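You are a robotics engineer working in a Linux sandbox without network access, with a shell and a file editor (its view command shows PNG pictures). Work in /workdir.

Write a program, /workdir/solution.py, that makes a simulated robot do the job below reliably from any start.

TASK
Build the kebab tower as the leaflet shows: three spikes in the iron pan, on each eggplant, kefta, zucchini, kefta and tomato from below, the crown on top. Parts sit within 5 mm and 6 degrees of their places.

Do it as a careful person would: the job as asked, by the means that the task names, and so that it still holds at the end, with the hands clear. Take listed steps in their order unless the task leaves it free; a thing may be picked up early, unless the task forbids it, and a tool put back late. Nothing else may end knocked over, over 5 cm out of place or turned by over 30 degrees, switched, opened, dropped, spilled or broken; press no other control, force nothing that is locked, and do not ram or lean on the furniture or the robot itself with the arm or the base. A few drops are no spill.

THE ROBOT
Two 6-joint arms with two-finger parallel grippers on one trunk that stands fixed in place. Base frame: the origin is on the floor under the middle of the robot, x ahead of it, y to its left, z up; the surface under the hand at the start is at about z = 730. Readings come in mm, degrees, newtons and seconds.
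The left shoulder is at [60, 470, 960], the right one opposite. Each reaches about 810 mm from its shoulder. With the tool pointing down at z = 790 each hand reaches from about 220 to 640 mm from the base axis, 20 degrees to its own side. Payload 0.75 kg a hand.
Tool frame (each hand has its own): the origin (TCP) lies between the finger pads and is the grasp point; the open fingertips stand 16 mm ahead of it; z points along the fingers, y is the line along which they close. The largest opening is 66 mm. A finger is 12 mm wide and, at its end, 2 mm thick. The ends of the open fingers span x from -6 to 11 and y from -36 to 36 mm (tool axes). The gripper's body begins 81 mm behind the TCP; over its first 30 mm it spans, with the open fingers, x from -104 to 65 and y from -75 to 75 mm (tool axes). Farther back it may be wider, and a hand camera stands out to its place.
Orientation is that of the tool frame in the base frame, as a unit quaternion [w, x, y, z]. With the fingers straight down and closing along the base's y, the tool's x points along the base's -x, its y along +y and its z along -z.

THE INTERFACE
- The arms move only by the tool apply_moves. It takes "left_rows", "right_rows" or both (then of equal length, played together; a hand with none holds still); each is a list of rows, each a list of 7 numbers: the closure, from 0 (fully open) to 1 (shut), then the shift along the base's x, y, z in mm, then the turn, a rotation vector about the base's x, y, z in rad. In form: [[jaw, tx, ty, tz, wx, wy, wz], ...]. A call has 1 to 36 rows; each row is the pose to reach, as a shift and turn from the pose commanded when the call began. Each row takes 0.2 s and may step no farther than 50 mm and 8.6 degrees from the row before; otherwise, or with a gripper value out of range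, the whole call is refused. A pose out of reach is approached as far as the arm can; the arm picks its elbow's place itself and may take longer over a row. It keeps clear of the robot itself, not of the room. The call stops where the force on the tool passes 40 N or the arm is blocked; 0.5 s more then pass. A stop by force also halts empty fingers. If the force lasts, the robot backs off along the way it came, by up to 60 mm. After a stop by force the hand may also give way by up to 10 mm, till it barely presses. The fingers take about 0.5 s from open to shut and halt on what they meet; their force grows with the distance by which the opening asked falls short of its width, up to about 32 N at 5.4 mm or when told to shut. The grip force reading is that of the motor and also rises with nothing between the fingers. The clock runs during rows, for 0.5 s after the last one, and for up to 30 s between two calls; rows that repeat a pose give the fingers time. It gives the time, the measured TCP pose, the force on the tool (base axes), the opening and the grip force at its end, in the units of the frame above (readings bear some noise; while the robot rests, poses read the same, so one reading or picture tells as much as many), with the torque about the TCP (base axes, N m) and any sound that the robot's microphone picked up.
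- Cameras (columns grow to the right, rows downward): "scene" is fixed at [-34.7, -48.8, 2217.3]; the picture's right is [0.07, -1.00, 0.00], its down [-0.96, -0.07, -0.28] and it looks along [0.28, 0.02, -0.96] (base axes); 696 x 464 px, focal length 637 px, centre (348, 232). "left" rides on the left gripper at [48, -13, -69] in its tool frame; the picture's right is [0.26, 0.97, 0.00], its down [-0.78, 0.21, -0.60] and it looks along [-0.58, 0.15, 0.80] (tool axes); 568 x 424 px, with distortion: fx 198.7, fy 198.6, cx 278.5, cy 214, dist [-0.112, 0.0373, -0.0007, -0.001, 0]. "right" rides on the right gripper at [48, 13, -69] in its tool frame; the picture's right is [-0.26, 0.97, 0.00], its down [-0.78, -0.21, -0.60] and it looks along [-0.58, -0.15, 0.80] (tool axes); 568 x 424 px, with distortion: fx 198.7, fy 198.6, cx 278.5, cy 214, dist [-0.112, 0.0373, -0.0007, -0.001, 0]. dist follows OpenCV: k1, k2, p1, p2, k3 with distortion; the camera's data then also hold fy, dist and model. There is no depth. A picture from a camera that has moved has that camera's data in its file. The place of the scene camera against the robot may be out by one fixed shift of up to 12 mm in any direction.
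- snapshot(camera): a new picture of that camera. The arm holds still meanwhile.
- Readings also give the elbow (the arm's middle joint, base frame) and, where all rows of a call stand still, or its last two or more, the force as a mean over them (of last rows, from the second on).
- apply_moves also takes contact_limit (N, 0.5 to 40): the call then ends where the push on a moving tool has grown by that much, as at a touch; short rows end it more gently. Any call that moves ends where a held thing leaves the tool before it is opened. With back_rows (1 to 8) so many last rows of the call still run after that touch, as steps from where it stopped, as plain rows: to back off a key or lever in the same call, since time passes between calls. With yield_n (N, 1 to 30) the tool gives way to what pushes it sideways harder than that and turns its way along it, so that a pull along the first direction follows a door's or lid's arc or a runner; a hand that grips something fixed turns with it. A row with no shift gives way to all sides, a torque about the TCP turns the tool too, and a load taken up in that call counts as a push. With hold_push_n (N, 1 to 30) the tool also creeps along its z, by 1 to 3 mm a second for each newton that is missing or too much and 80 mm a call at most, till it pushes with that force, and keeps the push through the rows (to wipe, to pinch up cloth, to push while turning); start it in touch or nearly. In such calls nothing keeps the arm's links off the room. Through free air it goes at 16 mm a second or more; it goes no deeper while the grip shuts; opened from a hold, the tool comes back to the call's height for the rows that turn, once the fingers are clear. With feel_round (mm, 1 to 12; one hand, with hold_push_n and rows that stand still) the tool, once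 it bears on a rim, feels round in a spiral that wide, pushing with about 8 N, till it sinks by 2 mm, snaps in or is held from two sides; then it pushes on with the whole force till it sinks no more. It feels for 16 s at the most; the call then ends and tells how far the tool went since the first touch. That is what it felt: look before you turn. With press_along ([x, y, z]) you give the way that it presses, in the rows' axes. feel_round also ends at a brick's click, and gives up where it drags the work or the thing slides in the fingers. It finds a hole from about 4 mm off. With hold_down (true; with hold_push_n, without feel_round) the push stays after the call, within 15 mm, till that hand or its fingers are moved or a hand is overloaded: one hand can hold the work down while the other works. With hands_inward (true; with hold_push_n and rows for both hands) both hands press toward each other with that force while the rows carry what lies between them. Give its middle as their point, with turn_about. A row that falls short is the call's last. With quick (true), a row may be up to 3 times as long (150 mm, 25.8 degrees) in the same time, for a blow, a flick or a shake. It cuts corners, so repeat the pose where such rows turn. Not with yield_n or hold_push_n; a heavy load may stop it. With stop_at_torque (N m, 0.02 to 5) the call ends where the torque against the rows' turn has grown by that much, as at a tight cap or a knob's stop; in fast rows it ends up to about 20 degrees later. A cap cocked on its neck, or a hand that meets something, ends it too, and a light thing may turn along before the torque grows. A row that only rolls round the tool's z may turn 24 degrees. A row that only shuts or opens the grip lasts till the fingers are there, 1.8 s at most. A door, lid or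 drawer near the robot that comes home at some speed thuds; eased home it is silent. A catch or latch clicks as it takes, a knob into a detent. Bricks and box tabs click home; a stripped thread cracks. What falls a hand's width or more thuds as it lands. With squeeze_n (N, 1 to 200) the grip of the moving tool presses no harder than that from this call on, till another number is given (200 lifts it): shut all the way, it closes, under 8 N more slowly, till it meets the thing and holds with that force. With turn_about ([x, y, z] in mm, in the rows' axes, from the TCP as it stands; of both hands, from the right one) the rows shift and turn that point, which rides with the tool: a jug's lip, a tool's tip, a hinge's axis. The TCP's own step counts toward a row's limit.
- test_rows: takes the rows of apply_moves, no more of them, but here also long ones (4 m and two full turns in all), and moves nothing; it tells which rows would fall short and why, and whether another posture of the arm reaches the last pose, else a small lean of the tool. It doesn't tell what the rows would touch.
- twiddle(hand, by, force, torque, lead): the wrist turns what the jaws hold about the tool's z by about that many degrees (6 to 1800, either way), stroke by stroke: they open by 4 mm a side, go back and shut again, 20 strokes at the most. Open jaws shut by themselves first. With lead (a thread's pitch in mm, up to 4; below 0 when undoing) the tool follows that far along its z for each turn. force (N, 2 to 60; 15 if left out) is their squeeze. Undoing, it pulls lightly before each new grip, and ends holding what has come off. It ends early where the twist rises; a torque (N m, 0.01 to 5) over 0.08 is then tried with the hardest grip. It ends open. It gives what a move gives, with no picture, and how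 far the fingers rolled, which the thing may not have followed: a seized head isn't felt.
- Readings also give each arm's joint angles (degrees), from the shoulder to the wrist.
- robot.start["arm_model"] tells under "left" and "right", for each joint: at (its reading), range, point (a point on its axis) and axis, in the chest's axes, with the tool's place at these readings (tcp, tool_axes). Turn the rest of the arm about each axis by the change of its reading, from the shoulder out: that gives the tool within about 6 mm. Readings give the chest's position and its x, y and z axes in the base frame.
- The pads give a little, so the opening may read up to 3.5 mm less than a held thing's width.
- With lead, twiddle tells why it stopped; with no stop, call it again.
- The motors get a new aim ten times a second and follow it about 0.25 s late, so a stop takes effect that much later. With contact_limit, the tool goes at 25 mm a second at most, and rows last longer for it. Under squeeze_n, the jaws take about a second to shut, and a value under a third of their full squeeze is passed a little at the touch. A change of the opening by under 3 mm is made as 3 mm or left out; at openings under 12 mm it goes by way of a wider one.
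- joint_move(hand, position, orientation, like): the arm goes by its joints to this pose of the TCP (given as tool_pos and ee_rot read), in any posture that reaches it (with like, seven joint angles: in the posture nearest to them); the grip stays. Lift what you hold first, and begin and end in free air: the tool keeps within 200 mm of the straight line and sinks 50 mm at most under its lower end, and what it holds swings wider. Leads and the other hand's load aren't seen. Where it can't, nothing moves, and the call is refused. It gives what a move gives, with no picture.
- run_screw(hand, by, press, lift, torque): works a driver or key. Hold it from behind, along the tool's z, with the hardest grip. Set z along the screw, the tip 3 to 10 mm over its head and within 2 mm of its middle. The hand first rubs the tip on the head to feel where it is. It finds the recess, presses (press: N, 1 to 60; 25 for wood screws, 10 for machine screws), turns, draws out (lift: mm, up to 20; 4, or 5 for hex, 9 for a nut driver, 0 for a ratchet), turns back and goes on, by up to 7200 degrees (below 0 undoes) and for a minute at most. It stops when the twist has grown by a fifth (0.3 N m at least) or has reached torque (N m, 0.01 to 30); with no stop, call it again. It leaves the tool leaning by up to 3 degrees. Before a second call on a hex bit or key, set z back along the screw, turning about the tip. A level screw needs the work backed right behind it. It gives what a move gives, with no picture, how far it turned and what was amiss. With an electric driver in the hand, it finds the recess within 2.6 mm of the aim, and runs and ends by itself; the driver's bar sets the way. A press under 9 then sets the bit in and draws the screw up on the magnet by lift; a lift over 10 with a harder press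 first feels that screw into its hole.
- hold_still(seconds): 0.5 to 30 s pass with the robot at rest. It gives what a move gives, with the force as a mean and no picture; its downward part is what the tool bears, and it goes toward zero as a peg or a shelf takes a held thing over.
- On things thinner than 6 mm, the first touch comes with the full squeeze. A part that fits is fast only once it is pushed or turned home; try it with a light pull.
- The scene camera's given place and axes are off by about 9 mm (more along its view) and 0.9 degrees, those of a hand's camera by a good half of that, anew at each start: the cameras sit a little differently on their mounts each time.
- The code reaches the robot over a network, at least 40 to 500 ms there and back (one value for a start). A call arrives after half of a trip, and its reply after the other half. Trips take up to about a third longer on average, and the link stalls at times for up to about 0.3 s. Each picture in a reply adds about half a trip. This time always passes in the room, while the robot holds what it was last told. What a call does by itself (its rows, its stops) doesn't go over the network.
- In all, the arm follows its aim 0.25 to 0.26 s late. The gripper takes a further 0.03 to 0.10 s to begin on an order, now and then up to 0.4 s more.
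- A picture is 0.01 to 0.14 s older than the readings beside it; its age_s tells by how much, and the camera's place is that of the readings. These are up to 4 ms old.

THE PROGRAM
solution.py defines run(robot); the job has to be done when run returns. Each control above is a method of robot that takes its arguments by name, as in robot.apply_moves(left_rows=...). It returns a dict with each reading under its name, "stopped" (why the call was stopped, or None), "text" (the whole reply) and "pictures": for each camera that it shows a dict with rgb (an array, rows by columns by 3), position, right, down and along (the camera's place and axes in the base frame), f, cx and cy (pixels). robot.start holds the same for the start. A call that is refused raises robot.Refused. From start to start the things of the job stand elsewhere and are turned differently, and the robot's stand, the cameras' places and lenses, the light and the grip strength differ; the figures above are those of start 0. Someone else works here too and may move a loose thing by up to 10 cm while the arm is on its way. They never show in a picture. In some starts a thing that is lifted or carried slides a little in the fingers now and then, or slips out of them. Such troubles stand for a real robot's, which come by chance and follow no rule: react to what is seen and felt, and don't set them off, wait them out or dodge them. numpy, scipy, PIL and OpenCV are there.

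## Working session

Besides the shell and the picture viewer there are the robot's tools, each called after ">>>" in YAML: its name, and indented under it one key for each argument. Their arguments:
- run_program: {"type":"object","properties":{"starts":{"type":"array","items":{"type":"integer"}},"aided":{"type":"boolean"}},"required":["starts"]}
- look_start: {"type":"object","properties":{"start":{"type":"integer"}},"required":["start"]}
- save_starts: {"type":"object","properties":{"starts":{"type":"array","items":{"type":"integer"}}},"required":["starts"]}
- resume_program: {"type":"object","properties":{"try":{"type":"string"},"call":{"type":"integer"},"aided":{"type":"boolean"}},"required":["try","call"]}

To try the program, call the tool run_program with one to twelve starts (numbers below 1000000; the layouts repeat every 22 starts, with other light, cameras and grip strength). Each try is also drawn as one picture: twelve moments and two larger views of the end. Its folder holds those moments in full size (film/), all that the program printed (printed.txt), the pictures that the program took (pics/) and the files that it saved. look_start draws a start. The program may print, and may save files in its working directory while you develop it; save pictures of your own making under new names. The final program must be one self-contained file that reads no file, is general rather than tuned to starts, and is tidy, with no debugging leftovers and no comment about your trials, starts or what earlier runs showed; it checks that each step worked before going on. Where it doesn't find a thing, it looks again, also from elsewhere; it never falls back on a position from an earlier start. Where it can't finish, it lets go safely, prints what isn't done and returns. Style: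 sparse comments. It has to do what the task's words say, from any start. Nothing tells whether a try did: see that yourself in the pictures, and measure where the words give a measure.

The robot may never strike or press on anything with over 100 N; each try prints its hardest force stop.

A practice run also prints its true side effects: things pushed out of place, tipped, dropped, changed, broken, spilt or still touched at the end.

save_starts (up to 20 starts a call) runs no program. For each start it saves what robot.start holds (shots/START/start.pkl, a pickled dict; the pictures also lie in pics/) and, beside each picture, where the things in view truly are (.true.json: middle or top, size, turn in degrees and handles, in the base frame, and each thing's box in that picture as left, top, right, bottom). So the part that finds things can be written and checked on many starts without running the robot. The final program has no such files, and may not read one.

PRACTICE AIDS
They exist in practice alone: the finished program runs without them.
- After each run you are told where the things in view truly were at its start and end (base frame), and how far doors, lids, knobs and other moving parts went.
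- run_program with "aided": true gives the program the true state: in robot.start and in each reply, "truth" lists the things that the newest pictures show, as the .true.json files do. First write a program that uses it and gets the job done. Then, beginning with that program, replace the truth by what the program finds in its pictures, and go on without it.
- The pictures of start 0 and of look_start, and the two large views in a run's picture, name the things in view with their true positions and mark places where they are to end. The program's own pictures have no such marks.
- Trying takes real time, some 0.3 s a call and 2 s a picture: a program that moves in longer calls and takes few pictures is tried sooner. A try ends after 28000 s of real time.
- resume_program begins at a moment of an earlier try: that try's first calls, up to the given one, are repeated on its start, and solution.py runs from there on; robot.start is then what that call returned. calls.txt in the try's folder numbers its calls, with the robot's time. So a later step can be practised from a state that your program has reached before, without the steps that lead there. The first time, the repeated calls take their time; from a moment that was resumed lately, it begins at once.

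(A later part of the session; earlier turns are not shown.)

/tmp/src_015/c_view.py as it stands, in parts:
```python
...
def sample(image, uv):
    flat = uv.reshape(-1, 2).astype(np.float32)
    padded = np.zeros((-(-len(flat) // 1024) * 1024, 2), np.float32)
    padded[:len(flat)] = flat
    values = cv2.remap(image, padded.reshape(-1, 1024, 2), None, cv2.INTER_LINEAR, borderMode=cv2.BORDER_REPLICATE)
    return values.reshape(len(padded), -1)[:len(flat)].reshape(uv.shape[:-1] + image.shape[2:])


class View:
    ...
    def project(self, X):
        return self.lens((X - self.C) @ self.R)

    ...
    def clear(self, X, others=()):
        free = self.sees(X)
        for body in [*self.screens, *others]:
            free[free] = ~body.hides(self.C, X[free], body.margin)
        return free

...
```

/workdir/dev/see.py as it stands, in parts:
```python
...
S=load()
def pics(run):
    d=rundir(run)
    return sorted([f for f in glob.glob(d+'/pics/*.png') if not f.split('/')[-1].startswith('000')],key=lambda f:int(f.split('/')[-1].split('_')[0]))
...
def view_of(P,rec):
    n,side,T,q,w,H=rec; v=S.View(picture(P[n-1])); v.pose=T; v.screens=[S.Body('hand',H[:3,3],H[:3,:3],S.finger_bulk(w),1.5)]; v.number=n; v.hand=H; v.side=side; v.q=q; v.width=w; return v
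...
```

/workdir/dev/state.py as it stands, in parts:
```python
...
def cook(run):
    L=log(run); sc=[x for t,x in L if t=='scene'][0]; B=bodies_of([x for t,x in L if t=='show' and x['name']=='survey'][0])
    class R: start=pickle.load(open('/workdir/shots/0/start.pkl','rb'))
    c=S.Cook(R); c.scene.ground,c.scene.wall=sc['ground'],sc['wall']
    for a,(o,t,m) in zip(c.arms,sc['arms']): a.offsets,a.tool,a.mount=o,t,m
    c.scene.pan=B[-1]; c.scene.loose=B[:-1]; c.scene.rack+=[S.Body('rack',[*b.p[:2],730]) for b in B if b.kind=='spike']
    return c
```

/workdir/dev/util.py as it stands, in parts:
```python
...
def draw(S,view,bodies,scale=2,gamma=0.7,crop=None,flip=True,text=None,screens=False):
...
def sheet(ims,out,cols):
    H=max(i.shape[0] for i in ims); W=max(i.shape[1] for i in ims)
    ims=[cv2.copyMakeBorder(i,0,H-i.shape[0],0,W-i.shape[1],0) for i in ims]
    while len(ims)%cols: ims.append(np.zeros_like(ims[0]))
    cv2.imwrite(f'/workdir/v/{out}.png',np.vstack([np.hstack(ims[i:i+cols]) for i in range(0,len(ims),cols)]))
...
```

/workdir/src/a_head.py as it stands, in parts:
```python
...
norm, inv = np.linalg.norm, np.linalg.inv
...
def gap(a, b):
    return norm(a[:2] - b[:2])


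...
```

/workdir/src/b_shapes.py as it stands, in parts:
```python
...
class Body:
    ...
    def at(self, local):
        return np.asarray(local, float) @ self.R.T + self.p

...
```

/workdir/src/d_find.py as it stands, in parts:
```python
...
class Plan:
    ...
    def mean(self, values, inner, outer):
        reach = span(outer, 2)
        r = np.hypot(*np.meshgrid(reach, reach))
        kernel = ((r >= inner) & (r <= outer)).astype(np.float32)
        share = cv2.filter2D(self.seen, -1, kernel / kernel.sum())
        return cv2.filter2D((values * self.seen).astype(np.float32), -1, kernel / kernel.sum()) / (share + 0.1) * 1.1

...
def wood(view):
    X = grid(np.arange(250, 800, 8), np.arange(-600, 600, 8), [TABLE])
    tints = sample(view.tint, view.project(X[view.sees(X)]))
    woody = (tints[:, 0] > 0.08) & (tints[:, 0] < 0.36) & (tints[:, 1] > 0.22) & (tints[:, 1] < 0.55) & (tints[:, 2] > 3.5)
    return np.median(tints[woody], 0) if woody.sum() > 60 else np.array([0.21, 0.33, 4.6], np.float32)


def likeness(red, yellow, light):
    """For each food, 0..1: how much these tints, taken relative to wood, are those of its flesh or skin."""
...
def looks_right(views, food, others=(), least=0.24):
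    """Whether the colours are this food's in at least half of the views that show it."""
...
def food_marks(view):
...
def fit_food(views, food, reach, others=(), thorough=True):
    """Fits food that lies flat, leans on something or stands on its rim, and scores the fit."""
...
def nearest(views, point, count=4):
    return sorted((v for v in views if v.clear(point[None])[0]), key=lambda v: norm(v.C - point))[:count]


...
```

```bash
cd /workdir && sed -n 270,530p src/h_job.py
```

```text
    def follow_load(self, arm, view):
        load = arm.load
        if not arm.grips(load.kind):
            raise Trouble(f"the {load.kind} has left the hand")
        score, fresh = find_in_hand(view, load, arm.pose)
        note("  in hand", 0, (inv(arm.pose) @ fresh.pose)[:3, 3], (fresh.p - load.p) @ arm.pose[:3, :3], "lean", fresh.lean, "score", score, "width", arm.width)  # dev
        show("in hand", [view], [fresh])  # dev
        if score < 0.4:
            raise Stuck(f"the {load.kind} is not to be made out in the hand")
        load.pose, arm.hold = fresh.pose, inv(arm.pose) @ fresh.pose

    def approach(self, arm, seat):
        """Brings the load over a seat. Returns the height at which it can be let go."""
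        turns = about(2, np.radians(np.arange(0, 360, 360 / symmetry(seat.kind))))
        T = pose(seat.p, seat.R @ turns) @ inv(arm.hold)
        cost, height = self.scene.rate_fit(arm, T, seat)
        best = cost.argmin()
        note("  approach", "cost", cost[best], "height", height[best], "heading", bearing(T[best][:3, 2]), np.degrees(arm.solve(T[best])))  # dev
        if cost[best] >= NEVER:
            raise Stuck(f"the {seat.kind} can't reach its place as it is held")
        self.travel(arm, raised(T[best], seat.above + 8 + SLIDE.get(seat.kind, 0)))
        return height[best]

    def aim(self, arm, seat, height):
        """The hand's pose that puts its load on the seat's axis, so high above it."""
        load = arm.load
        R = rot(np.cross(load.axis, seat.axis)) @ load.R
        if load.kind == "crown":
            R = spin(wrap(bearing(seat.R[:, 0]) - bearing(R[:, 0]), 120)) @ R
        return pose(seat.p + height * (UP if seat.ground else seat.axis), R) @ inv(arm.hold)

    def lay_down(self, arm, spot):
        part = arm.load
        self.approach(arm, spot)
        with suppress(Stuck):
            self.follow_load(arm, arm.look())
        arm.glide(self.aim(arm, spot, 16))
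        arm.poise(self.aim(arm, spot, 1))
        arm.grip(GRIP_WIDTH[part.kind] + 12)
        arm.load = None
        part.R = spin(bearing(part.R[:, 0])) if part.kind == "crown" else spot.R
        self.scene.loose.append(part)
        arm.glide(raised(arm.pose, 50))
        self.find_again(arm, part, 8)

    # ---- fitting a part to the tower

    def seat(self, kind, k):
        stacks = self.scene.stacks
        if kind == "spike":
            return Seat(kind, self.scene.pan.at(CORNERS[k] + SOCKET_FLOOR * UP), np.eye(3), SOCKET - SOCKET_FLOOR + GAP)
        if kind == "crown":
            tips = np.array([stack[0].at(SPIKE * UP) for stack in stacks[:3]])
            yaw = np.angle(((tips - tips.mean(0)) @ [1, 1j, 0]) @ (CORNERS @ [1, -1j, 0]), deg=True)
            return Seat(kind, tips.mean(0) - CROWN_DEPTH * UP, spin(yaw), CROWN_DEPTH + GAP)
        spike, half = stacks[k][0], FOOD[kind][1]
        level = COLLAR + sum(2 * FOOD[food.kind][1] for food in stacks[k][1:]) + half
        return Seat(kind, spike.at(level * UP), spike.R, SPIKE - level + half + GAP, SPIKE - level - half - 6)

    def measure(self, arm, k):
        """Sees the load and what it goes on from two sides. Returns its seat and how far its lower end is from there."""
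        scene, load, own, side = self.scene, arm.load, arm.look(), self.other(arm).look()
        side.screens += own.screens
        self.follow_load(arm, own)
        if load.kind == "spike":
            bases = [(scene.pan, doubt(3, 1, 0.3, 1.5))]
        else:
            bases = [(stack[0], doubt(2, 1, 1, 0)) for stack in (scene.stacks[:3] if load.kind == "crown" else [scene.stacks[k]])]
        others, twin = scene.bodies + [load], load.copy()
        seek([side], twin, np.c_[grid(span(7, 1), span(7, 1), [0]) @ side.R.T, np.zeros((225, 3))], scene.bodies, 0.005)
        side.C = side.C + load.p - twin.p
        before = [base.pose for base, _ in bases]
        for base, _ in bases:
            if sum(len(outline(view, base, others)[0]) for view in (own, side)) > 12:
                seek([own, side], base, slides(6, 0.5), others, 0.008)
        freedom = doubt(0.3, 0.3, 1.5, 0) if load.kind == "spike" else doubt(1, 1, 2, 2 * (load.kind == "crown"))
        refine([own, side], [(load, freedom), *bases], others, [(side, doubt(2, 2, 0.3, 0.3))], (3, 2, 2, 2))
        arm.hold = inv(arm.pose) @ load.pose
        scores = np.array([[support(view, body, others) for view in (own, side)] for body in [load] + [base for base, _ in bases]])
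        note("  measure", "side shift", load.p - twin.p, "base moved", *[b.p - c[:3, 3] for (b, _), c in zip(bases, before)], "lean", load.lean, bases[0][0].lean, "scores", scores.ravel())  # dev
        show("measure", [own, side], [load] + [b for b, _ in bases])  # dev
        for (base, _), was in zip(bases, before):
            for food in next((stack[1:] for stack in scene.stacks if base in stack), []):
                food.pose = base.pose @ inv(was) @ food.pose
        if 0 < scores[1:].max() < 0.45 or scores[0, 1] < 0.4:
            raise Stuck(f"the place for the {load.kind} is not to be made out")
        seat, bottom = self.seat(load.kind, k), BULK[load.kind][0][1]
        miss = (load.at(bottom * UP) - seat.at(bottom * UP)) @ seat.R
        note("  miss", miss, "above", seat.above, "force", arm.reply[arm.side + "_force"])  # dev
        return seat, miss

    def watch(self, arm, k, lowest):
        """Sets the other hand where its camera sees the fit from the side."""
        scene, helper, seat = self.scene, self.other(arm), self.seat(arm.load.kind, k)
        path = arm.solve(raised(self.aim(arm, seat, 0), np.linspace(seat.above + 10, lowest, 3)))
        point = seat.at((seat.above + (15 if seat.kind == "spike" else -10)) * UP)
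        helper.set_jaws(WIDEST)
        self.travel(helper, scene.lookout(helper, point, arm, path, scene.stacks[k] + [scene.pan]))

    def enter(self, arm, k):
        """Lines the load up and lowers it till it has caught. Returns its seat."""
        seat, miss = self.measure(arm, k)
        for _ in range(6):
            if norm(miss[:2]) < 2.5 and -5 < miss[2] - seat.above < 12 and norm(arm.load.axis - seat.axis) < 0.06:
                arm.poise(self.aim(arm, seat, seat.above - 2), self.aim(arm, seat, seat.above - GAP - ENTRY))
                seat, miss = self.measure(arm, k)
                if norm(miss[:2]) < 4 and miss[2] < seat.above - GAP - 4.5 and norm(arm.load.axis - seat.axis) < 0.12:
                    return seat
                note("  NOT ENTERED")  # dev
                arm.glide(raised(arm.pose, GAP + ENTRY + 5))
            arm.poise(self.aim(arm, seat, seat.above))
            seat, miss = self.measure(arm, k)
        raise Stuck(f"the {arm.load.kind} does not go in")

    def fit(self, arm, k):
        load = arm.load
        lowest = self.approach(arm, self.seat(load.kind, k))
        self.watch(arm, k, lowest)
        clear = arm.pose[2, 3] + {"spike": 45, "crown": 25}.get(load.kind, 5)
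        try:
            goal, start = self.aim(arm, self.enter(arm, k), lowest), arm.pose
            arm.glide(goal, pace=9)
            note("  lowered", start[2, 3] - goal[2, 3], "short", arm.pose[2, 3] - goal[2, 3])  # dev
            if arm.pose[2, 3] - goal[2, 3] > max(5, (start[2, 3] - goal[2, 3]) / 2):
                raise Trouble(f"the {load.kind} does not go down")
            arm.grip(GRIP_WIDTH[load.kind] + 10)
            arm.load = None
        finally:
            self.check_grip(arm)
            arm.glide(raised(arm.pose, max(clear - arm.pose[2, 3], 0)))
        own, side = arm.look(), self.other(arm).look()
        side.screens += own.screens
        if not self.seated([own, side], load.kind, k):
            raise Stuck(f"the {load.kind} is not seen in its place")

    def seated(self, views, kind, k):
        """Whether a part is seen in its seat. If so, it now counts to the tower."""
        scene, seat = self.scene, self.seat(kind, k)
        part = Body(kind, seat.p, seat.R)
        if kind in FOOD:
            there = looks_right(views, part, scene.bodies, 0.44)
        else:
            seek(views, part, grid(span(3, 1), span(3, 1), span(5, 1), [0], [0], [0]), scene.bodies, 0.01)
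            there = settle(views, part, doubt(2, 3, 2, 2), scene.bodies, (3, 2, 2)) > 0.62
            there = there and gap(part.p, seat.p) < 6 and abs(part.p[2] - seat.p[2]) < 6 and part.lean < 7
        note("  PLACED", kind, there, part.p - seat.p, part.lean, np.array([support(view, part, scene.bodies) for view in views]))  # dev
        show("placed", views, [part] + scene.stacks[k])  # dev
        if there:
            part.p[2] = seat.p[2]
            scene.stacks[k].append(part)
        return there

    # ---- the whole

    def check_grip(self, arm):
        """Forgets a load that has slipped out."""
        if arm.load:
            arm.grip(0, SQUEEZE.get(arm.load.kind, 5))
            if not arm.grips(arm.load.kind):
                note("LOST", arm.load.kind, arm.load.p)  # dev
                arm.grip(GRIP_WIDTH[arm.load.kind] + 10)
                arm.load = None
                arm.glide(raised(arm.pose, 40))

    def set_aside(self, arm):
        """Lays the load on a free spot near by, or else where it came from."""
        kind, centre = arm.load.kind, (SHOULDERS[arm.side] + [800, 0, 0]) * [0.45, 0.35, 1]
        for spot in self.scene.spots(kind, centre, 8) + [Seat(kind, arm.origin[:3, 3], arm.origin[:3, :3], 40, ground=True)]:
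            with suppress(Stuck):
                return self.lay_down(arm, spot)

    def recover(self, kind, k, stuck):
        """Takes stock after a mishap. True if the part turns out to be in its seat."""
        for arm in self.arms:
            self.check_grip(arm)
            if arm.load and (stuck > (kind == "spike") or arm.load.kind != kind):
                self.set_aside(arm)
        if stuck or self.missing():
            views, empty = self.tour(1), not any(arm.load for arm in self.arms)
            self.locate_pan(views)
            self.scene.loose = []
            fitted = empty and self.seated(nearest(views, self.seat(kind, k).p, 3), kind, k)
            self.notice(views)
            show("survey", views, self.scene.bodies)  # dev
            if empty and "spike" in self.missing():
                self.look_for_fallen_spike()
            return fitted

    def clear_site(self):
        """Moves the parts that no hand could take once the tower stands in the way."""
        scene, future = self.scene, copy(self.scene)
        future.loose, future.stacks = [], [[Body("skewer", scene.pan.at(corner))] for corner in CORNERS]
        for part in [part for part in scene.loose if part.kind in FOOD]:
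            if min(future.rate_pick(arm, part).min() for arm in self.arms) > 25:
                self.pass_on([part], future=future)

    def add(self, kind, sockets):
        """Fits one part to the first of the sockets, trying anew after a mishap."""
        last, stuck = None, 0
        for attempt in range(ATTEMPTS):
            try:
                if last and self.recover(kind, sockets[0], stuck):
                    return
                holder = next((arm for arm in self.arms if arm.load), None)
                if holder and holder.load.kind != kind:
                    raise Stuck(f"there is no place to lay the {holder.load.kind} down")
                if not holder and (last or not self.scene.tower) and attempt < ATTEMPTS / 2:
                    self.clear_site()
                return self.fit(holder or self.fetch(kind, sockets), sockets[0])
            except Trouble as trouble:
                print(f"Trying again, since {trouble}.")
                note("TROUBLE", trouble)  # dev
                last, stuck = trouble, stuck + 1 if isinstance(trouble, Stuck) else 0
                self.stucks = getattr(self, "stucks", 0) + isinstance(last, Stuck)  # dev
                if self.stucks > 6: break  # dev
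        raise last

    def prepare(self):
        """Gets to know the table, with further looks where something is not found."""
        for spread in (0, 1, 1):
            with suppress(Trouble):
                self.notice(self.tour(spread)) if self.first_views else self.survey(spread)
                if not self.missing():
                    break
        if not self.first_views:
            raise Trouble("the table with the pan could not be made out")

    def build(self):
        self.prepare()
        order = list(np.argsort(-norm(self.scene.pan.at(CORNERS) - SHOULDERS["right"], axis=1)))
        for kind in ["spike", *LAYERS]:
            for done in range(3):
                self.add(kind, order[done:])
        self.add("crown", [3])

    def withdraw(self):
        """Lays down what the hands hold and takes them away from the work."""
        for _ in range(3):
            with suppress(Trouble):
                for arm in self.arms:
                    self.check_grip(arm)
                    if arm.load:
                        self.set_aside(arm)
                return self.rest()


def run(robot):
    from dev.hooks import Counted; robot = Counted(robot)  # dev
    cook = Cook(robot)
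    try:
        cook.build()
        print("The tower is built.")
    except Trouble as trouble:
        left = Counter(NEEDED) - Counter(part.kind for part in cook.scene.tower)
        print(f"Not done: {trouble}. Still to be fitted:", ", ".join(f"{count} {kind}" for kind, count in left.items()))
    finally:
        cook.withdraw()
        finish()  # dev
```

```bash
cd /workdir && ls runs | tail -20; ls runs/017_start23 runs/017_start23/film; cat dev/see.py; cat dev/hooks.py; cat dev/build.py
```

```text
015_start10
015_start11
015_start13
015_start15
015_start16
015_start17
015_start18
015_start19
016_start1
016_start2
016_start3
016_start4
017_start13
017_start16
017_start19
017_start22
017_start23
017_start24
017_start25
017_start26
runs/017_start23:
calls.txt
film
film.png
log.pkl
notes.txt
pics
printed.txt
solution.py

runs/017_start23/film:
00_0s.png
01_42s.png
02_104s.png
03_180s.png
04_269s.png
05_378s.png
06_525s.png
07_741s.png
08_1011s.png
09_1245s.png
10_1459s.png
11_1624s.png
# usage: see.py RUN name[,name] first count [half] [scale] [cols] ; or RUN p12,p13 (picture numbers)
from util import *
from PIL import Image
S=load()
def pics(run):
    d=rundir(run)
    return sorted([f for f in glob.glob(d+'/pics/*.png') if not f.split('/')[-1].startswith('000')],key=lambda f:int(f.split('/')[-1].split('_')[0]))
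def picture(f):
    j=json.load(open(f[:-4]+'.json')); j=j.get('camera',j) if isinstance(j.get('camera',None),dict) else j
    j['rgb']=np.array(Image.open(f).convert('RGB')); return j
def view_of(P,rec):
    n,side,T,q,w,H=rec; v=S.View(picture(P[n-1])); v.pose=T; v.screens=[S.Body('hand',H[:3,3],H[:3,:3],S.finger_bulk(w),1.5)]; v.number=n; v.hand=H; v.side=side; v.q=q; v.width=w; return v
def bodies_of(x): return [S.Body(k,T[:3,3],T[:3,:3]) for k,T in x['bodies']]
if __name__=='__main__':
    run,names=sys.argv[1],sys.argv[2].split(','); P=pics(run); L=[x for t,x in log(run) if t=='show']
    if names[0][0]=='p' and names[0][1:].isdigit():
        want=[int(n[1:]) for n in names]; L=[x for x in L if any(r[0] in want for r in x['views'])]; a=sys.argv[3:]
    else: want=None; L=[x for x in L if x['name'] in names][int(sys.argv[3]):][:int(sys.argv[4])]; a=sys.argv[5:]
    half=int(a[0]) if a else 0; sc=float(a[1]) if len(a)>1 else 1; ims=[]; seen={}
    for x in L:
        B=bodies_of(x)
        for r in x['views']:
            if want and r[0] not in want: continue
            v=view_of(P,r); c=B[0].p+(0 if B[0].kind!='spike' else B[0].axis*20)
            seen[r[0]]=draw(S,v,B,sc,.6,crop=(c,half) if half else None,text=f"p{r[0]} {r[1]} {x['name']}")
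    for n in want or []:
        if n not in seen: seen[n]=draw(S,S.View(picture(P[n-1])),[],sc,.6,text=f'p{n}')
    sheet([seen[k] for k in sorted(seen)],'a',int(a[2]) if len(a)>2 else 3)
import pickle, time, numpy as np
np.set_printoptions(precision=2,suppress=True,linewidth=220)
LOG=[]; NOTES=[]; N=[0]; CALLS=[0]
def note(*a):
    NOTES.append('[c%d p%d %ds] '%(CALLS[0],N[0],time.process_time())+' '.join(str(round(float(x),2)) if isinstance(x,(float,np.floating)) else str(x) for x in a))
def trace(tag,**k): LOG.append((tag,dict(k,call=CALLS[0])))
def count(): N[0]+=1; return N[0]
def show(tag,views,bodies):
    trace('show',name=tag,views=[(v.number,v.arm.side,v.pose,v.q,v.width,v.arm.place(v.q)) for v in views],bodies=[(b.kind,b.pose) for b in bodies])
def finish():
    open('notes.txt','w').write('\n'.join(NOTES)+'\n'); pickle.dump(LOG,open('log.pkl','wb'))
class Counted:
    def __init__(s,r): s.r=r; s.start=r.start; s.Refused=r.Refused
    def __getattr__(s,k):
        f=getattr(s.r,k)
        def g(**a):
            r=f(**a); CALLS[0]+=1
            t=r.get('text','')
            if any(w in t.lower() for w in('click','thud','sound','heard','crack')): note('SOUND',[l for l in t.splitlines() if any(w in l.lower() for w in('click','thud','sound','heard','crack'))])
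            return r
        return g
import glob,sys,re
final='--final' in sys.argv; extra=[a for a in sys.argv[1:] if a.endswith('.py')]
parts=[open(f).read().rstrip('\n') for f in sorted(glob.glob('/workdir/src/*.py'))+extra]
s='\n\n\n'.join(parts)+'\n'
if final: s=''.join(l for l in s.splitlines(True) if not l.rstrip().endswith('# dev'))
else: s=s.replace('from dev.hooks import','import sys; sys.path.insert(0,"/workdir"); from dev.hooks import')
open('/workdir/solution.py','w').write(s); compile(s,'solution.py','exec'); print(len(s.splitlines()),'lines')
```

View /workdir/runs/017_start23/film.png

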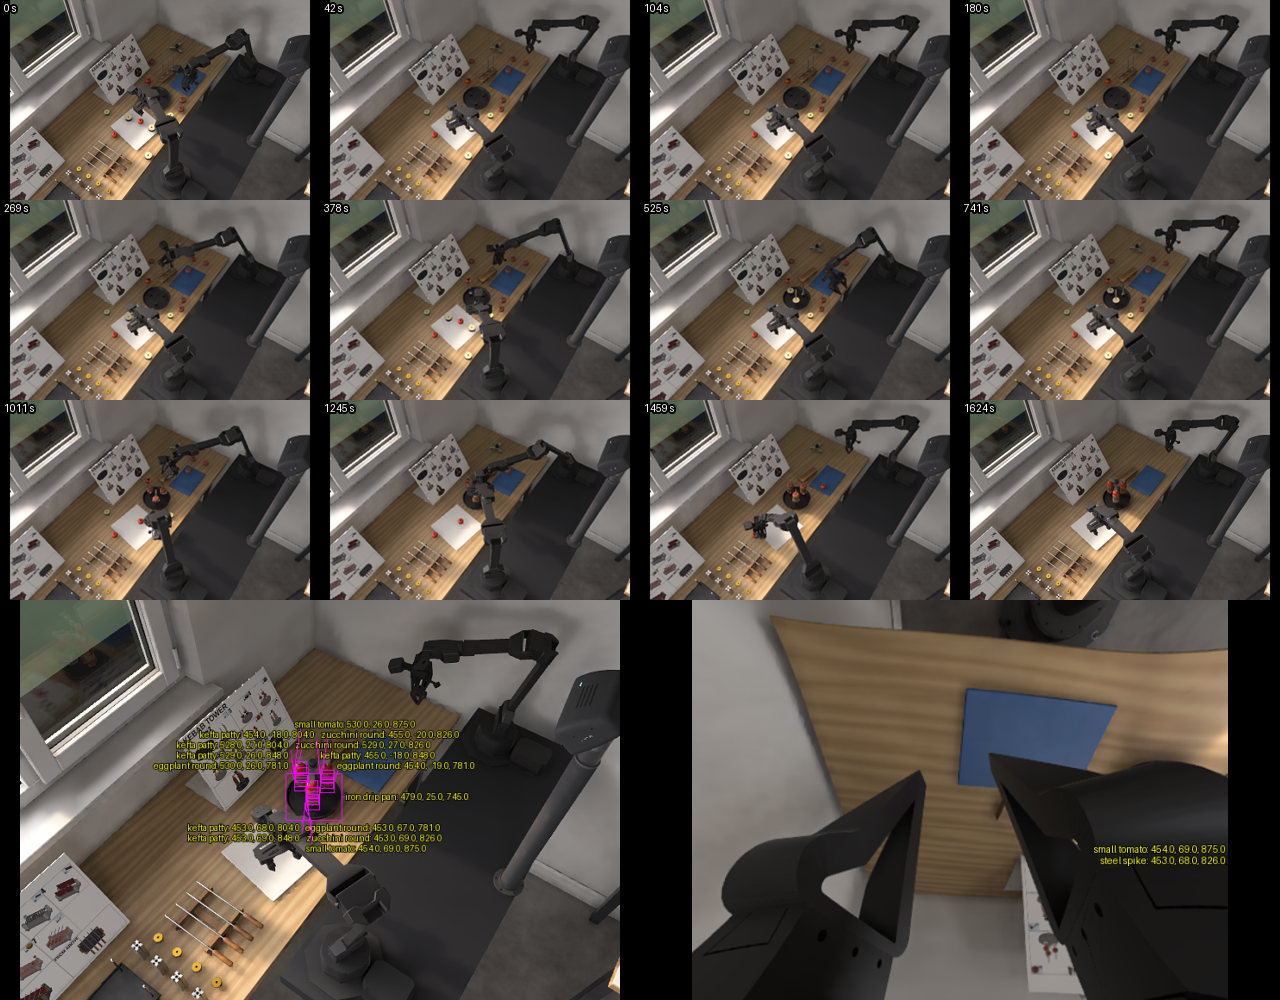

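```bash
cd /workdir && grep -n "" runs/017_start23/notes.txt | sed -n '1,30p' | cut -c1-200; grep -n -B12 -A40 "eggplant is not where" runs/017_start23/notes.txt | cut -c1-220
```

```text
1:[c34 p14 11s] calibration 74 sightings 73 used 15 marks 0.15
2:[c34 p14 16s] calibration 78 sightings 78 used 15 marks 0.12
3:[c34 p14 16s] errors [[-1.22  0.23 -0.3   2.36 -0.77  1.91 -1.2  -0.55 -0.63  0.24 -0.35  0.02]
4: [-0.44  0.1   0.1   0.09  0.52 -4.2  -0.45  0.21 -1.87 -0.29 -0.27 -0.03]]
5:[c34 p14 17s] found pan [478.29  22.9  729.9 ] 0.27
6:[c34 p14 29s] found tomato [532.01 408.05 743.62] lean 1.5 score 1.0
7:[c34 p14 29s] found kefta [ 425.8  -314.47  751.09] lean 1.26 score 1.0
8:[c34 p14 29s] found zucchini [322.94  86.21 739.32] lean 1.69 score 0.99
9:[c34 p14 29s] found eggplant [366.74 236.56 748.32] lean 0.43 score 0.96
10:[c34 p14 29s] found kefta [321.02 -68.58 743.09] lean 1.41 score 0.97
11:[c34 p14 29s] found zucchini [271.26 237.79 740.77] lean 0.9 score 0.97
12:[c34 p14 29s] found tomato [454.41 238.56 750.75] lean 2.39 score 1.0
13:[c34 p14 29s] found kefta [ 360.25 -461.08  742.51] lean 0.44 score 1.0
14:[c34 p14 29s] found kefta [ 461.22 -441.83  742.  ] lean 1.2 score 1.0
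15:[c34 p14 29s] found kefta [292.67   1.05 742.55] lean 2.16 score 1.0
16:[c34 p14 29s] found eggplant [537.   260.18 747.93] lean 0.38 score 0.99
17:[c34 p14 29s] found zucchini [682.91 306.96 739.53] lean 0.41 score 0.97
18:[c34 p14 29s] found tomato [616.69 -68.2  744.12] lean 3.4 score 1.0
19:[c34 p14 29s] found kefta [ 707.41 -241.14  741.8 ] lean 0.2 score 0.92
20:[c34 p14 29s] found zucchini [277.42 399.93 749.03] lean 15.53 score 0.67
21:[c34 p14 29s] found spike [ 542.06 -141.29  734.05] lean 0.35 score 0.89
22:[c34 p14 29s] found spike [ 524.16 -250.04  733.77] lean 0.4 score 0.85
23:[c34 p14 29s] found spike [ 533.23 -195.98  733.97] lean 0.5 score 0.85
24:[c34 p14 29s] found crown [ 630.19 -477.28  727.9 ] lean 0.34 score 0.87
25:[c98 p42 52s] found eggplant [ 229.78 -170.49  755.39] lean 82.79 score 0.66
26:[c98 p42 53s] FETCH spike 0 [ 542.06 -141.29  734.05] costs [6.44 5.9  7.3  5.55 4.7  6.4  4.94 2.58 6.65]
27:[c98 p42 53s]   pick right heading -11.56 tilt 35.0 rise 0.0
28:[c100 p43 53s]   confirm spike [-0.31 -0.58 -0.03] lean 0.08 score 0.87
29:[c100 p43 53s]   confirm spike [-0.68  0.6   0.37] lean 0.33 score 0.83
30:[c102 p44 53s]   confirm spike [ 0.32  0.38 -1.25] lean 0.52 score 0.83
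132-[c208 p93 72s]   in hand 0 [2.18 0.17 9.73] [ 0.01 -0.01  0.17] lean 0.54 score 0.96 width 44.8
133-[c208 p93 72s]   measure side shift [-1.89  2.12  2.14] base moved [-0.28  0.04  0.79] lean 0.47 0.33 scores [0.98 0.96 0.72 0.75]
134-[c208 p93 72s]   miss [  0.33  -0.83 155.19] above 149.5 force [0.6, -0.3, 2.5]
135-[c211 p95 72s]   stages 1
136-[c211 p95 72s]   in hand 0 [2.19 0.2  9.69] [ 0.04  0.01 -0.08] lean 0.47 score 0.95 width 44.8
137-[c211 p95 72s]   measure side shift [-1.96  2.15  2.17] base moved [-0.79  0.44 -0.08] lean 0.38 0.49 scores [0.97 0.96 0.8  0.74]
138-[c211 p95 72s]   miss [  0.31  -1.01 133.89] above 149.5 force [0.1, 0.6, 1.9]
139-[c212 p95 72s]   lowered 92.75 short 0.94
140-[c216 p97 72s]   PLACED eggplant True [0. 0. 0.] 0.49 [0.92 0.27]
141-[c216 p97 73s] FETCH eggplant 2 [ 229.78 -170.49  755.39] costs [14.81]
142-[c216 p97 73s]   pick right heading 178.47 tilt 55.0 rise 0.0
143-[c218 p98 74s]   confirm eggplant [ 1.56 12.73  0.81] lean 85.77 score 0.5
144:[c218 p98 74s] TROUBLE the eggplant is not where it was
145-[c250 p112 79s]   PLACED eggplant False [0. 0. 0.] 0.63 [0.18 0.28 0.19]
146-[c250 p112 92s] found kefta [ 425.86 -314.13  751.07] lean 0.71 score 1.0
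147-[c250 p112 92s] found tomato [532.01 408.18 744.42] lean 1.77 score 1.0
148-[c250 p112 92s] found kefta [320.42 -68.81 742.31] lean 2.7 score 1.0
149-[c250 p112 92s] found zucchini [322.99  85.95 739.32] lean 2.94 score 0.99
150-[c250 p112 92s] found kefta [ 360.25 -461.05  741.99] lean 0.88 score 1.0
151-[c250 p112 92s] found zucchini [271.48 237.8  740.54] lean 0.62 score 0.99
152-[c250 p112 92s] found kefta [292.55   0.64 743.53] lean 2.12 score 1.0
153-[c250 p112 92s] found tomato [454.24 239.59 751.63] lean 1.67 score 1.0
154-[c250 p112 92s] found kefta [ 461.23 -441.8   741.88] lean 0.11 score 1.0
155-[c250 p112 92s] found tomato [616.23 -68.07 744.47] lean 3.13 score 1.0
156-[c250 p112 92s] found zucchini [682.68 307.32 739.77] lean 0.86 score 0.99
157-[c250 p112 92s] found kefta [ 706.8  -240.71  741.5 ] lean 2.76 score 0.92
158-[c250 p112 92s] found crown [ 628.99 -476.91  728.58] lean 0.46 score 0.86
159-[c250 p112 93s] TROUBLE no eggplant is to be seen
160-[c282 p126 97s]   PLACED eggplant False [0. 0. 0.] 0.63 [0.24 0.17 0.25]
161-[c282 p126 111s] found tomato [532.2  408.32 743.32] lean 0.85 score 1.0
162-[c282 p126 111s] found kefta [ 425.28 -315.08  750.31] lean 0.86 score 1.0
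163-[c282 p126 111s] found kefta [292.01   1.22 742.95] lean 2.51 score 1.0
164-[c282 p126 111s] found zucchini [322.75  85.82 739.73] lean 2.13 score 0.98
165-[c282 p126 111s] found kefta [320.52 -68.77 743.67] lean 1.35 score 1.0
166-[c282 p126 111s] found zucchini [270.53 238.17 740.54] lean 4.25 score 0.98
167-[c282 p126 111s] found kefta [ 359.46 -461.38  743.58] lean 1.61 score 0.99
168-[c282 p126 111s] found tomato [454.38 238.85 751.57] lean 3.2 score 1.0
169-[c282 p126 111s] found kefta [ 460.51 -442.32  742.78] lean 0.46 score 1.0
170-[c282 p126 111s] found tomato [616.12 -68.53 744.75] lean 4.42 score 1.0
171-[c282 p126 111s] found zucchini [682.46 307.12 739.41] lean 0.12 score 0.99
172-[c282 p126 111s] found kefta [ 706.62 -241.16  741.34] lean 2.25 score 0.94
173-[c282 p126 111s] found zucchini [276.92 400.26 750.7 ] lean 24.98 score 0.69
174-[c282 p126 111s] found crown [ 628.96 -477.05  729.65] lean 0.41 score 0.83
175-[c282 p126 111s] TROUBLE no eggplant is to be seen
176-[c314 p140 116s]   PLACED eggplant False [0. 0. 0.] 0.63 [0.24 0.16 0.14]
177-[c314 p140 132s] found tomato [532.14 408.42 743.1 ] lean 1.22 score 1.0
178-[c314 p140 132s] found kefta [ 426.33 -314.52  750.81] lean 1.9 score 1.0
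179-[c314 p140 132s] found kefta [ 360.31 -460.47  743.09] lean 1.09 score 1.0
180-[c314 p140 132s] found eggplant [275.67 400.09 740.72] lean 1.96 score 0.99
181-[c314 p140 132s] found zucchini [271.2  237.53 740.42] lean 0.23 score 0.99
182-[c314 p140 132s] found kefta [ 461.57 -441.47  741.89] lean 1.98 score 1.0
183-[c314 p140 132s] found kefta [320.99 -68.7  742.99] lean 1.09 score 1.0
184-[c314 p140 132s] found tomato [455.   238.01 749.78] lean 2.34 score 1.0
```

```bash
cd /workdir && cat dev/util.py dev/state.py dev/t29.py dev/t30.py; grep -n -B6 -A6 "eggplant is not where" runs/017_start24/notes.txt | cut -c1-220; grep -n "found eggplant" runs/017_start24/notes.txt; cd dev; python3 see.py 017_start23 p1,p2,p3,p4,p7,p98 0 1 3
```

```text
import sys,glob,pickle,json,time
sys.path.insert(0,'/workdir/dev'); sys.path.insert(0,'/workdir')
import numpy as np, cv2
np.set_printoptions(precision=2,suppress=True,linewidth=200)
def load(upto='z'):
    import types
    m=types.ModuleType('S')
    for f in sorted(glob.glob('/workdir/src/*.py')):
        if f.split('/')[-1][0]<=upto: exec(compile(open(f).read(),f,'exec'),m.__dict__)
    return m
def draw(S,view,bodies,scale=2,gamma=0.7,crop=None,flip=True,text=None,screens=False):
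    im=cv2.resize(view.rgb[...,::-1].copy(),None,fx=scale,fy=scale,interpolation=cv2.INTER_CUBIC)
    im=(255*(im/255.)**gamma).astype(np.uint8)
    cols={'eggplant':(255,0,255),'zucchini':(0,255,0),'kefta':(255,255,0),'tomato':(0,255,255)}
    for b in list(bodies)+(list(view.screens) if screens else []):
        sc=view.screens
        if b in sc: view.screens=[]
        X,n,w=S.outline(view,b,bodies if b not in sc else ()); view.screens=sc
        for u in (view.project(X)+.5)*scale-.5: cv2.circle(im,(int(u[0]*8),int(u[1]*8)),5 if scale<3 else 8,cols.get(b.kind,(0,0,255)),-1,cv2.LINE_AA,3)
    if crop is not None:
        c,h=crop; u=view.project(np.array(c,float))*scale; h=int(h*scale); u=np.clip(u,-h,3000).astype(int)
        im=cv2.copyMakeBorder(im,2*h,3000,2*h,3000,0)[u[1]+h:u[1]+3*h,u[0]+h:u[0]+3*h]
    if flip and view.size[0]==568: im=im[::-1,::-1]
    im=im.copy()
    if text: cv2.putText(im,text,(4,14),0,0.45,(0,255,255),1)
    return im
def sheet(ims,out,cols):
    H=max(i.shape[0] for i in ims); W=max(i.shape[1] for i in ims)
    ims=[cv2.copyMakeBorder(i,0,H-i.shape[0],0,W-i.shape[1],0) for i in ims]
    while len(ims)%cols: ims.append(np.zeros_like(ims[0]))
    cv2.imwrite(f'/workdir/v/{out}.png',np.vstack([np.hstack(ims[i:i+cols]) for i in range(0,len(ims),cols)]))
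def rundir(run): return sorted(glob.glob(f'/workdir/runs/{run}') or glob.glob(f'/workdir/runs/{run}*'))[0]
def log(run): return pickle.load(open(rundir(run)+'/log.pkl','rb'))
def truth(s):
    T={}
    for c in ['scene','left','right']:
        for th in json.load(open(f'/workdir/shots/{s%22}/pics/000_{c}.true.json'))['things']: T[(th['name'],tuple(th['centre']))]=th
    return list(T.values())
def ticked(rgb,box,scale=4,gamma=0.6,step=20):
    x0,y0,x1,y1=box; im=rgb[::-1,::-1,::-1][y0:y1,x0:x1]; im=(255*(im/255.)**gamma).astype(np.uint8)
    im=cv2.resize(im,None,fx=scale,fy=scale,interpolation=cv2.INTER_CUBIC)
    for x in range(-(-x0//step)*step,x1,step):
        for y in range(-(-y0//step)*step,y1,step): cv2.circle(im,(int((x-x0+.5)*scale),int((y-y0+.5)*scale)),1,(0,0,255),-1)
        cv2.putText(im,str(x),(int((x-x0+.5)*scale)-12,10),0,.4,(0,255,255),1)
    for y in range(-(-y0//step)*step,y1,step): cv2.putText(im,str(y),(0,int((y-y0+.5)*scale)+4),0,.4,(0,255,255),1)
    return im
from see import *
import dev.hooks as H
def cook(run):
    L=log(run); sc=[x for t,x in L if t=='scene'][0]; B=bodies_of([x for t,x in L if t=='show' and x['name']=='survey'][0])
    class R: start=pickle.load(open('/workdir/shots/0/start.pkl','rb'))
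    c=S.Cook(R); c.scene.ground,c.scene.wall=sc['ground'],sc['wall']
    for a,(o,t,m) in zip(c.arms,sc['arms']): a.offsets,a.tool,a.mount=o,t,m
    c.scene.pan=B[-1]; c.scene.loose=B[:-1]; c.scene.rack+=[S.Body('rack',[*b.p[:2],730]) for b in B if b.kind=='spike']
    return c
# offline check of notice and find_fixtures on logged surveys
from state import *
import collections
ims=[]
for run in sorted(d.split('/')[-1] for p in sys.argv[1:] for d in glob.glob(f'/workdir/runs/{p}*')):
    P=pics(run); x=[x for t,x in log(run) if t=='show' and x['name']=='survey'][0]
    try: c=cook(run)
    except Exception as e: print(run,e); continue
    V=[view_of(P,r) for r in x['views']]; old=c.scene.loose; c.scene.loose=[]; c.scene.rack=[]; t0=time.time()
    c.notice(V); new=c.scene.loose
    d=[min([S.norm(b.p-o.p) for o in old if o.kind==b.kind] or [999]) for b in new]
    print(run,len(old),len(new),'missing',c.missing(),'extra',[(b.kind,b.p.round(),round(b.score,2)) for b,e in zip(new,d) if e>15],'lost',[(o.kind,o.p.round()) for o in old if min(S.norm(b.p-o.p) for b in new)>15],
          'minscore %.2f maxd %.1f maxlean %d t %d'%(min(b.score for b in new),max(e for e in d if e<=15),max(b.lean for b in new),time.time()-t0),flush=True)
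from state import *
run=sys.argv[1]; p=np.array(list(map(float,sys.argv[2:5]))); kind=sys.argv[5]
P=pics(run); x=[x for t,x in log(run) if t=='show' and x['name']=='survey'][0]; c=cook(run)
V=[view_of(P,r) for r in x['views']]; ims=[]
for v in S.nearest(V,p,8):
    b=S.fit_food([v],S.Body(kind,p),10,c.scene.loose); marks=[(k,round(S.gap(X,p))) for k,X in S.food_marks(v) if S.gap(X,p)<30]
    print(v.number,round(S.norm(v.C-p)),marks,b.p,round(b.score,2),S.food_kind(v,b),np.median(S.colours(v,b),0))
    ims.append(draw(S,v,[b],3,.7,crop=(p,50),text=f'p{v.number}'))
sheet(ims,'a',4)
129-[c143 p63 38s]   lowered 104.81 short -0.1
130-[c147 p65 38s]   PLACED eggplant True [0. 0. 0.] 0.35 [0.84 0.46]
131-[c147 p65 39s] FETCH eggplant 2 [327.3  176.45 741.58] costs [17.41]
132-[c147 p65 39s]   pick right heading 65.02 tilt 40.0 rise 2.67
133-[c149 p66 41s]   confirm eggplant [-1.87 -2.52 -0.33] lean 0.21 score 0.88
134-[c151 p67 42s]   confirm eggplant [ 0.   -0.39 -0.23] lean 0.43 score 0.73
135:[c151 p67 42s] TROUBLE the eggplant is not where it was
136-[c184 p81 47s]   PLACED eggplant False [0. 0. 0.] 0.36 [0.3  0.22 0.07]
137-[c184 p81 55s] found kefta [ 399.99 -382.19  747.04] lean 14.36 score 1.0
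138-[c184 p81 55s] found kefta [ 300.66 -270.97  747.86] lean 20.93 score 1.0
139-[c184 p81 55s] found eggplant [327.   176.29 741.93] lean 2.66 score 0.97
140-[c184 p81 55s] found kefta [328.15  72.96 742.89] lean 1.05 score 1.0
141-[c184 p81 55s] found tomato [286.64 432.02 745.18] lean 3.9 score 1.0
13:[c34 p14 24s] found eggplant [327.3  176.45 741.58] lean 1.09 score 0.97
14:[c34 p14 24s] found eggplant [331.9  -19.11 740.74] lean 1.19 score 0.97
19:[c34 p14 24s] found eggplant [420.91 225.42 749.19] lean 1.35 score 0.99
139:[c184 p81 55s] found eggplant [327.   176.29 741.93] lean 2.66 score 0.97
```

View /workdir/v/a.png

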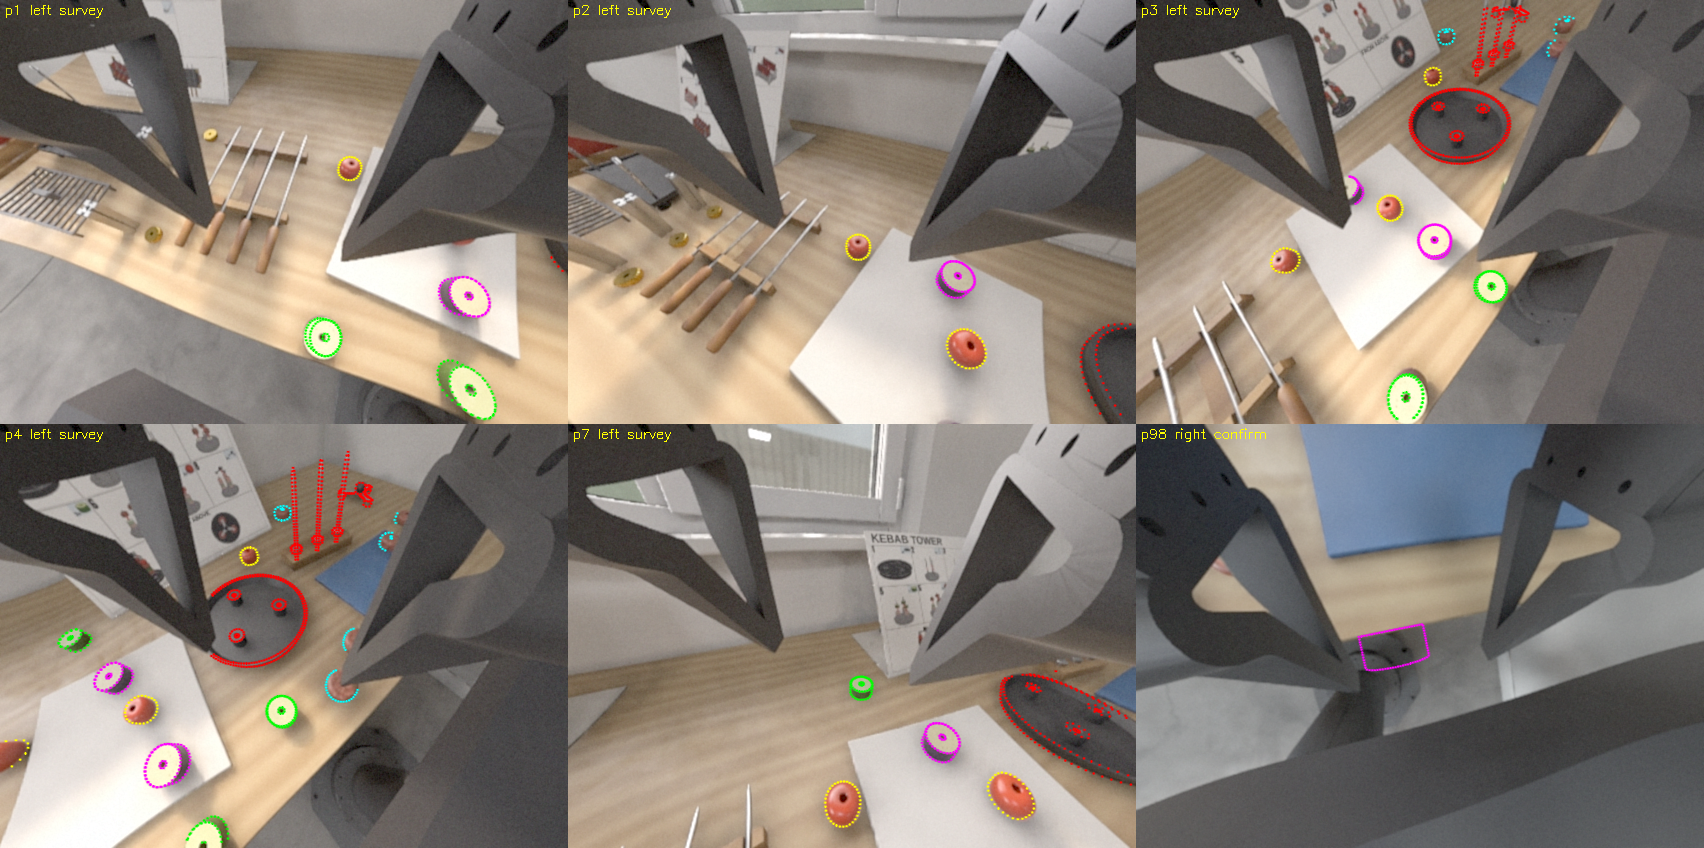

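```bash
cd /workdir/dev; cat > t30.py <<'EOF'
from state import *
run=sys.argv[1]; p=np.array(list(map(float,sys.argv[2:5]))); kind=sys.argv[5]
P=pics(run); X=[x for t,x in log(run) if t=='show']; c=cook(run)
V={r[0]:r for x in X if x['name'] in('survey','confirm') for r in x['views']}
want=list(map(int,sys.argv[6].split(','))) if len(sys.argv)>6 else None
V=[view_of(P,r) for n,r in V.items() if (n in want if want else n<15)]; ims=[]
others=[b for b in c.scene.loose if S.gap(b.p,p)>25]
for v in S.nearest(V,p,8):
    b=S.fit_food([v],S.Body(kind,p),10,others); marks=[(k,round(S.gap(X,p))) for k,X in S.food_marks(v) if S.gap(X,p)<30]
    Y=b.at(np.vstack([b.solids[0].points*k for k in(.35,.6,.85)])); Y=Y[v.clear(Y)]
    t=S.sample(v.tint,v.project(Y))-S.wood(v); rgb=S.sample(v.rgb,v.project(Y))
    print(v.number,round(S.norm(v.C-p)),marks,b.p,round(b.score,2),S.looks_right([v],b,others),np.median(t,0),np.median(rgb,0),S.wood(v),{k:round(float(m.mean()),2) for k,m in S.likeness(*t.T).items()})
    ims.append(draw(S,v,[b],3,1,crop=(p,60),text=f'p{v.number}'))
sheet(ims,'a',4)
EOF
python3 t30.py 017_start23 276 400 741 eggplant; cp ../v/a.png ../v/b.png;  python3 t30.py 017_start24 326 175 741 eggplant 1,2,3,4,5,66,67
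```

```text
1 289 [('eggplant', 4), ('zucchini', 5)] [275.09 399.77 739.74] 1.0 False [-0.19 -0.03  0.62] [255. 250. 191.] [0.21 0.3  4.84] {'eggplant': 0.41, 'zucchini': 0.71, 'kefta': 0.0, 'tomato': 0.0}
3 310 [('eggplant', 3), ('zucchini', 7)] [275.8  399.39 742.05] 0.97 False [-0.2  -0.04  1.11] [254. 252. 193.] [0.21 0.3  4.35] {'eggplant': 0.37, 'zucchini': 0.64, 'kefta': 0.02, 'tomato': 0.0}
67 89 [] [325.37 173.48 741.05] 0.72 False [-0.19 -0.18  0.88] [213.5 206.  179.5] [0.25 0.37 4.38] {'eggplant': 0.05, 'zucchini': 0.05, 'kefta': 0.05, 'tomato': 0.0}
66 110 [('eggplant', 5), ('zucchini', 13)] [325.43 173.93 741.25] 0.88 True [-0.15 -0.04  0.44] [254. 242. 185.] [0.2  0.29 5.  ] {'eggplant': 0.58, 'zucchini': 0.22, 'kefta': 0.01, 'tomato': 0.0}
4 290 [('eggplant', 1)] [328.31 178.54 739.37] 1.0 True [-0.13 -0.04  0.91] [215. 194. 137.] [0.23 0.38 4.31] {'eggplant': 0.92, 'zucchini': 0.14, 'kefta': 0.0, 'tomato': 0.0}
3 308 [('eggplant', 3)] [327.01 176.77 742.4 ] 0.97 True [-0.14 -0.02  0.73] [254. 231. 164.] [0.23 0.36 4.65] {'eggplant': 0.72, 'zucchini': 0.19, 'kefta': 0.01, 'tomato': 0.0}
1 391 [('eggplant', 3)] [327.2  176.18 741.16] 0.96 True [-0.11  0.02  0.4 ] [221. 198. 139.] [0.22 0.33 4.84] {'eggplant': 0.51, 'zucchini': 0.04, 'kefta': 0.01, 'tomato': 0.0}
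```

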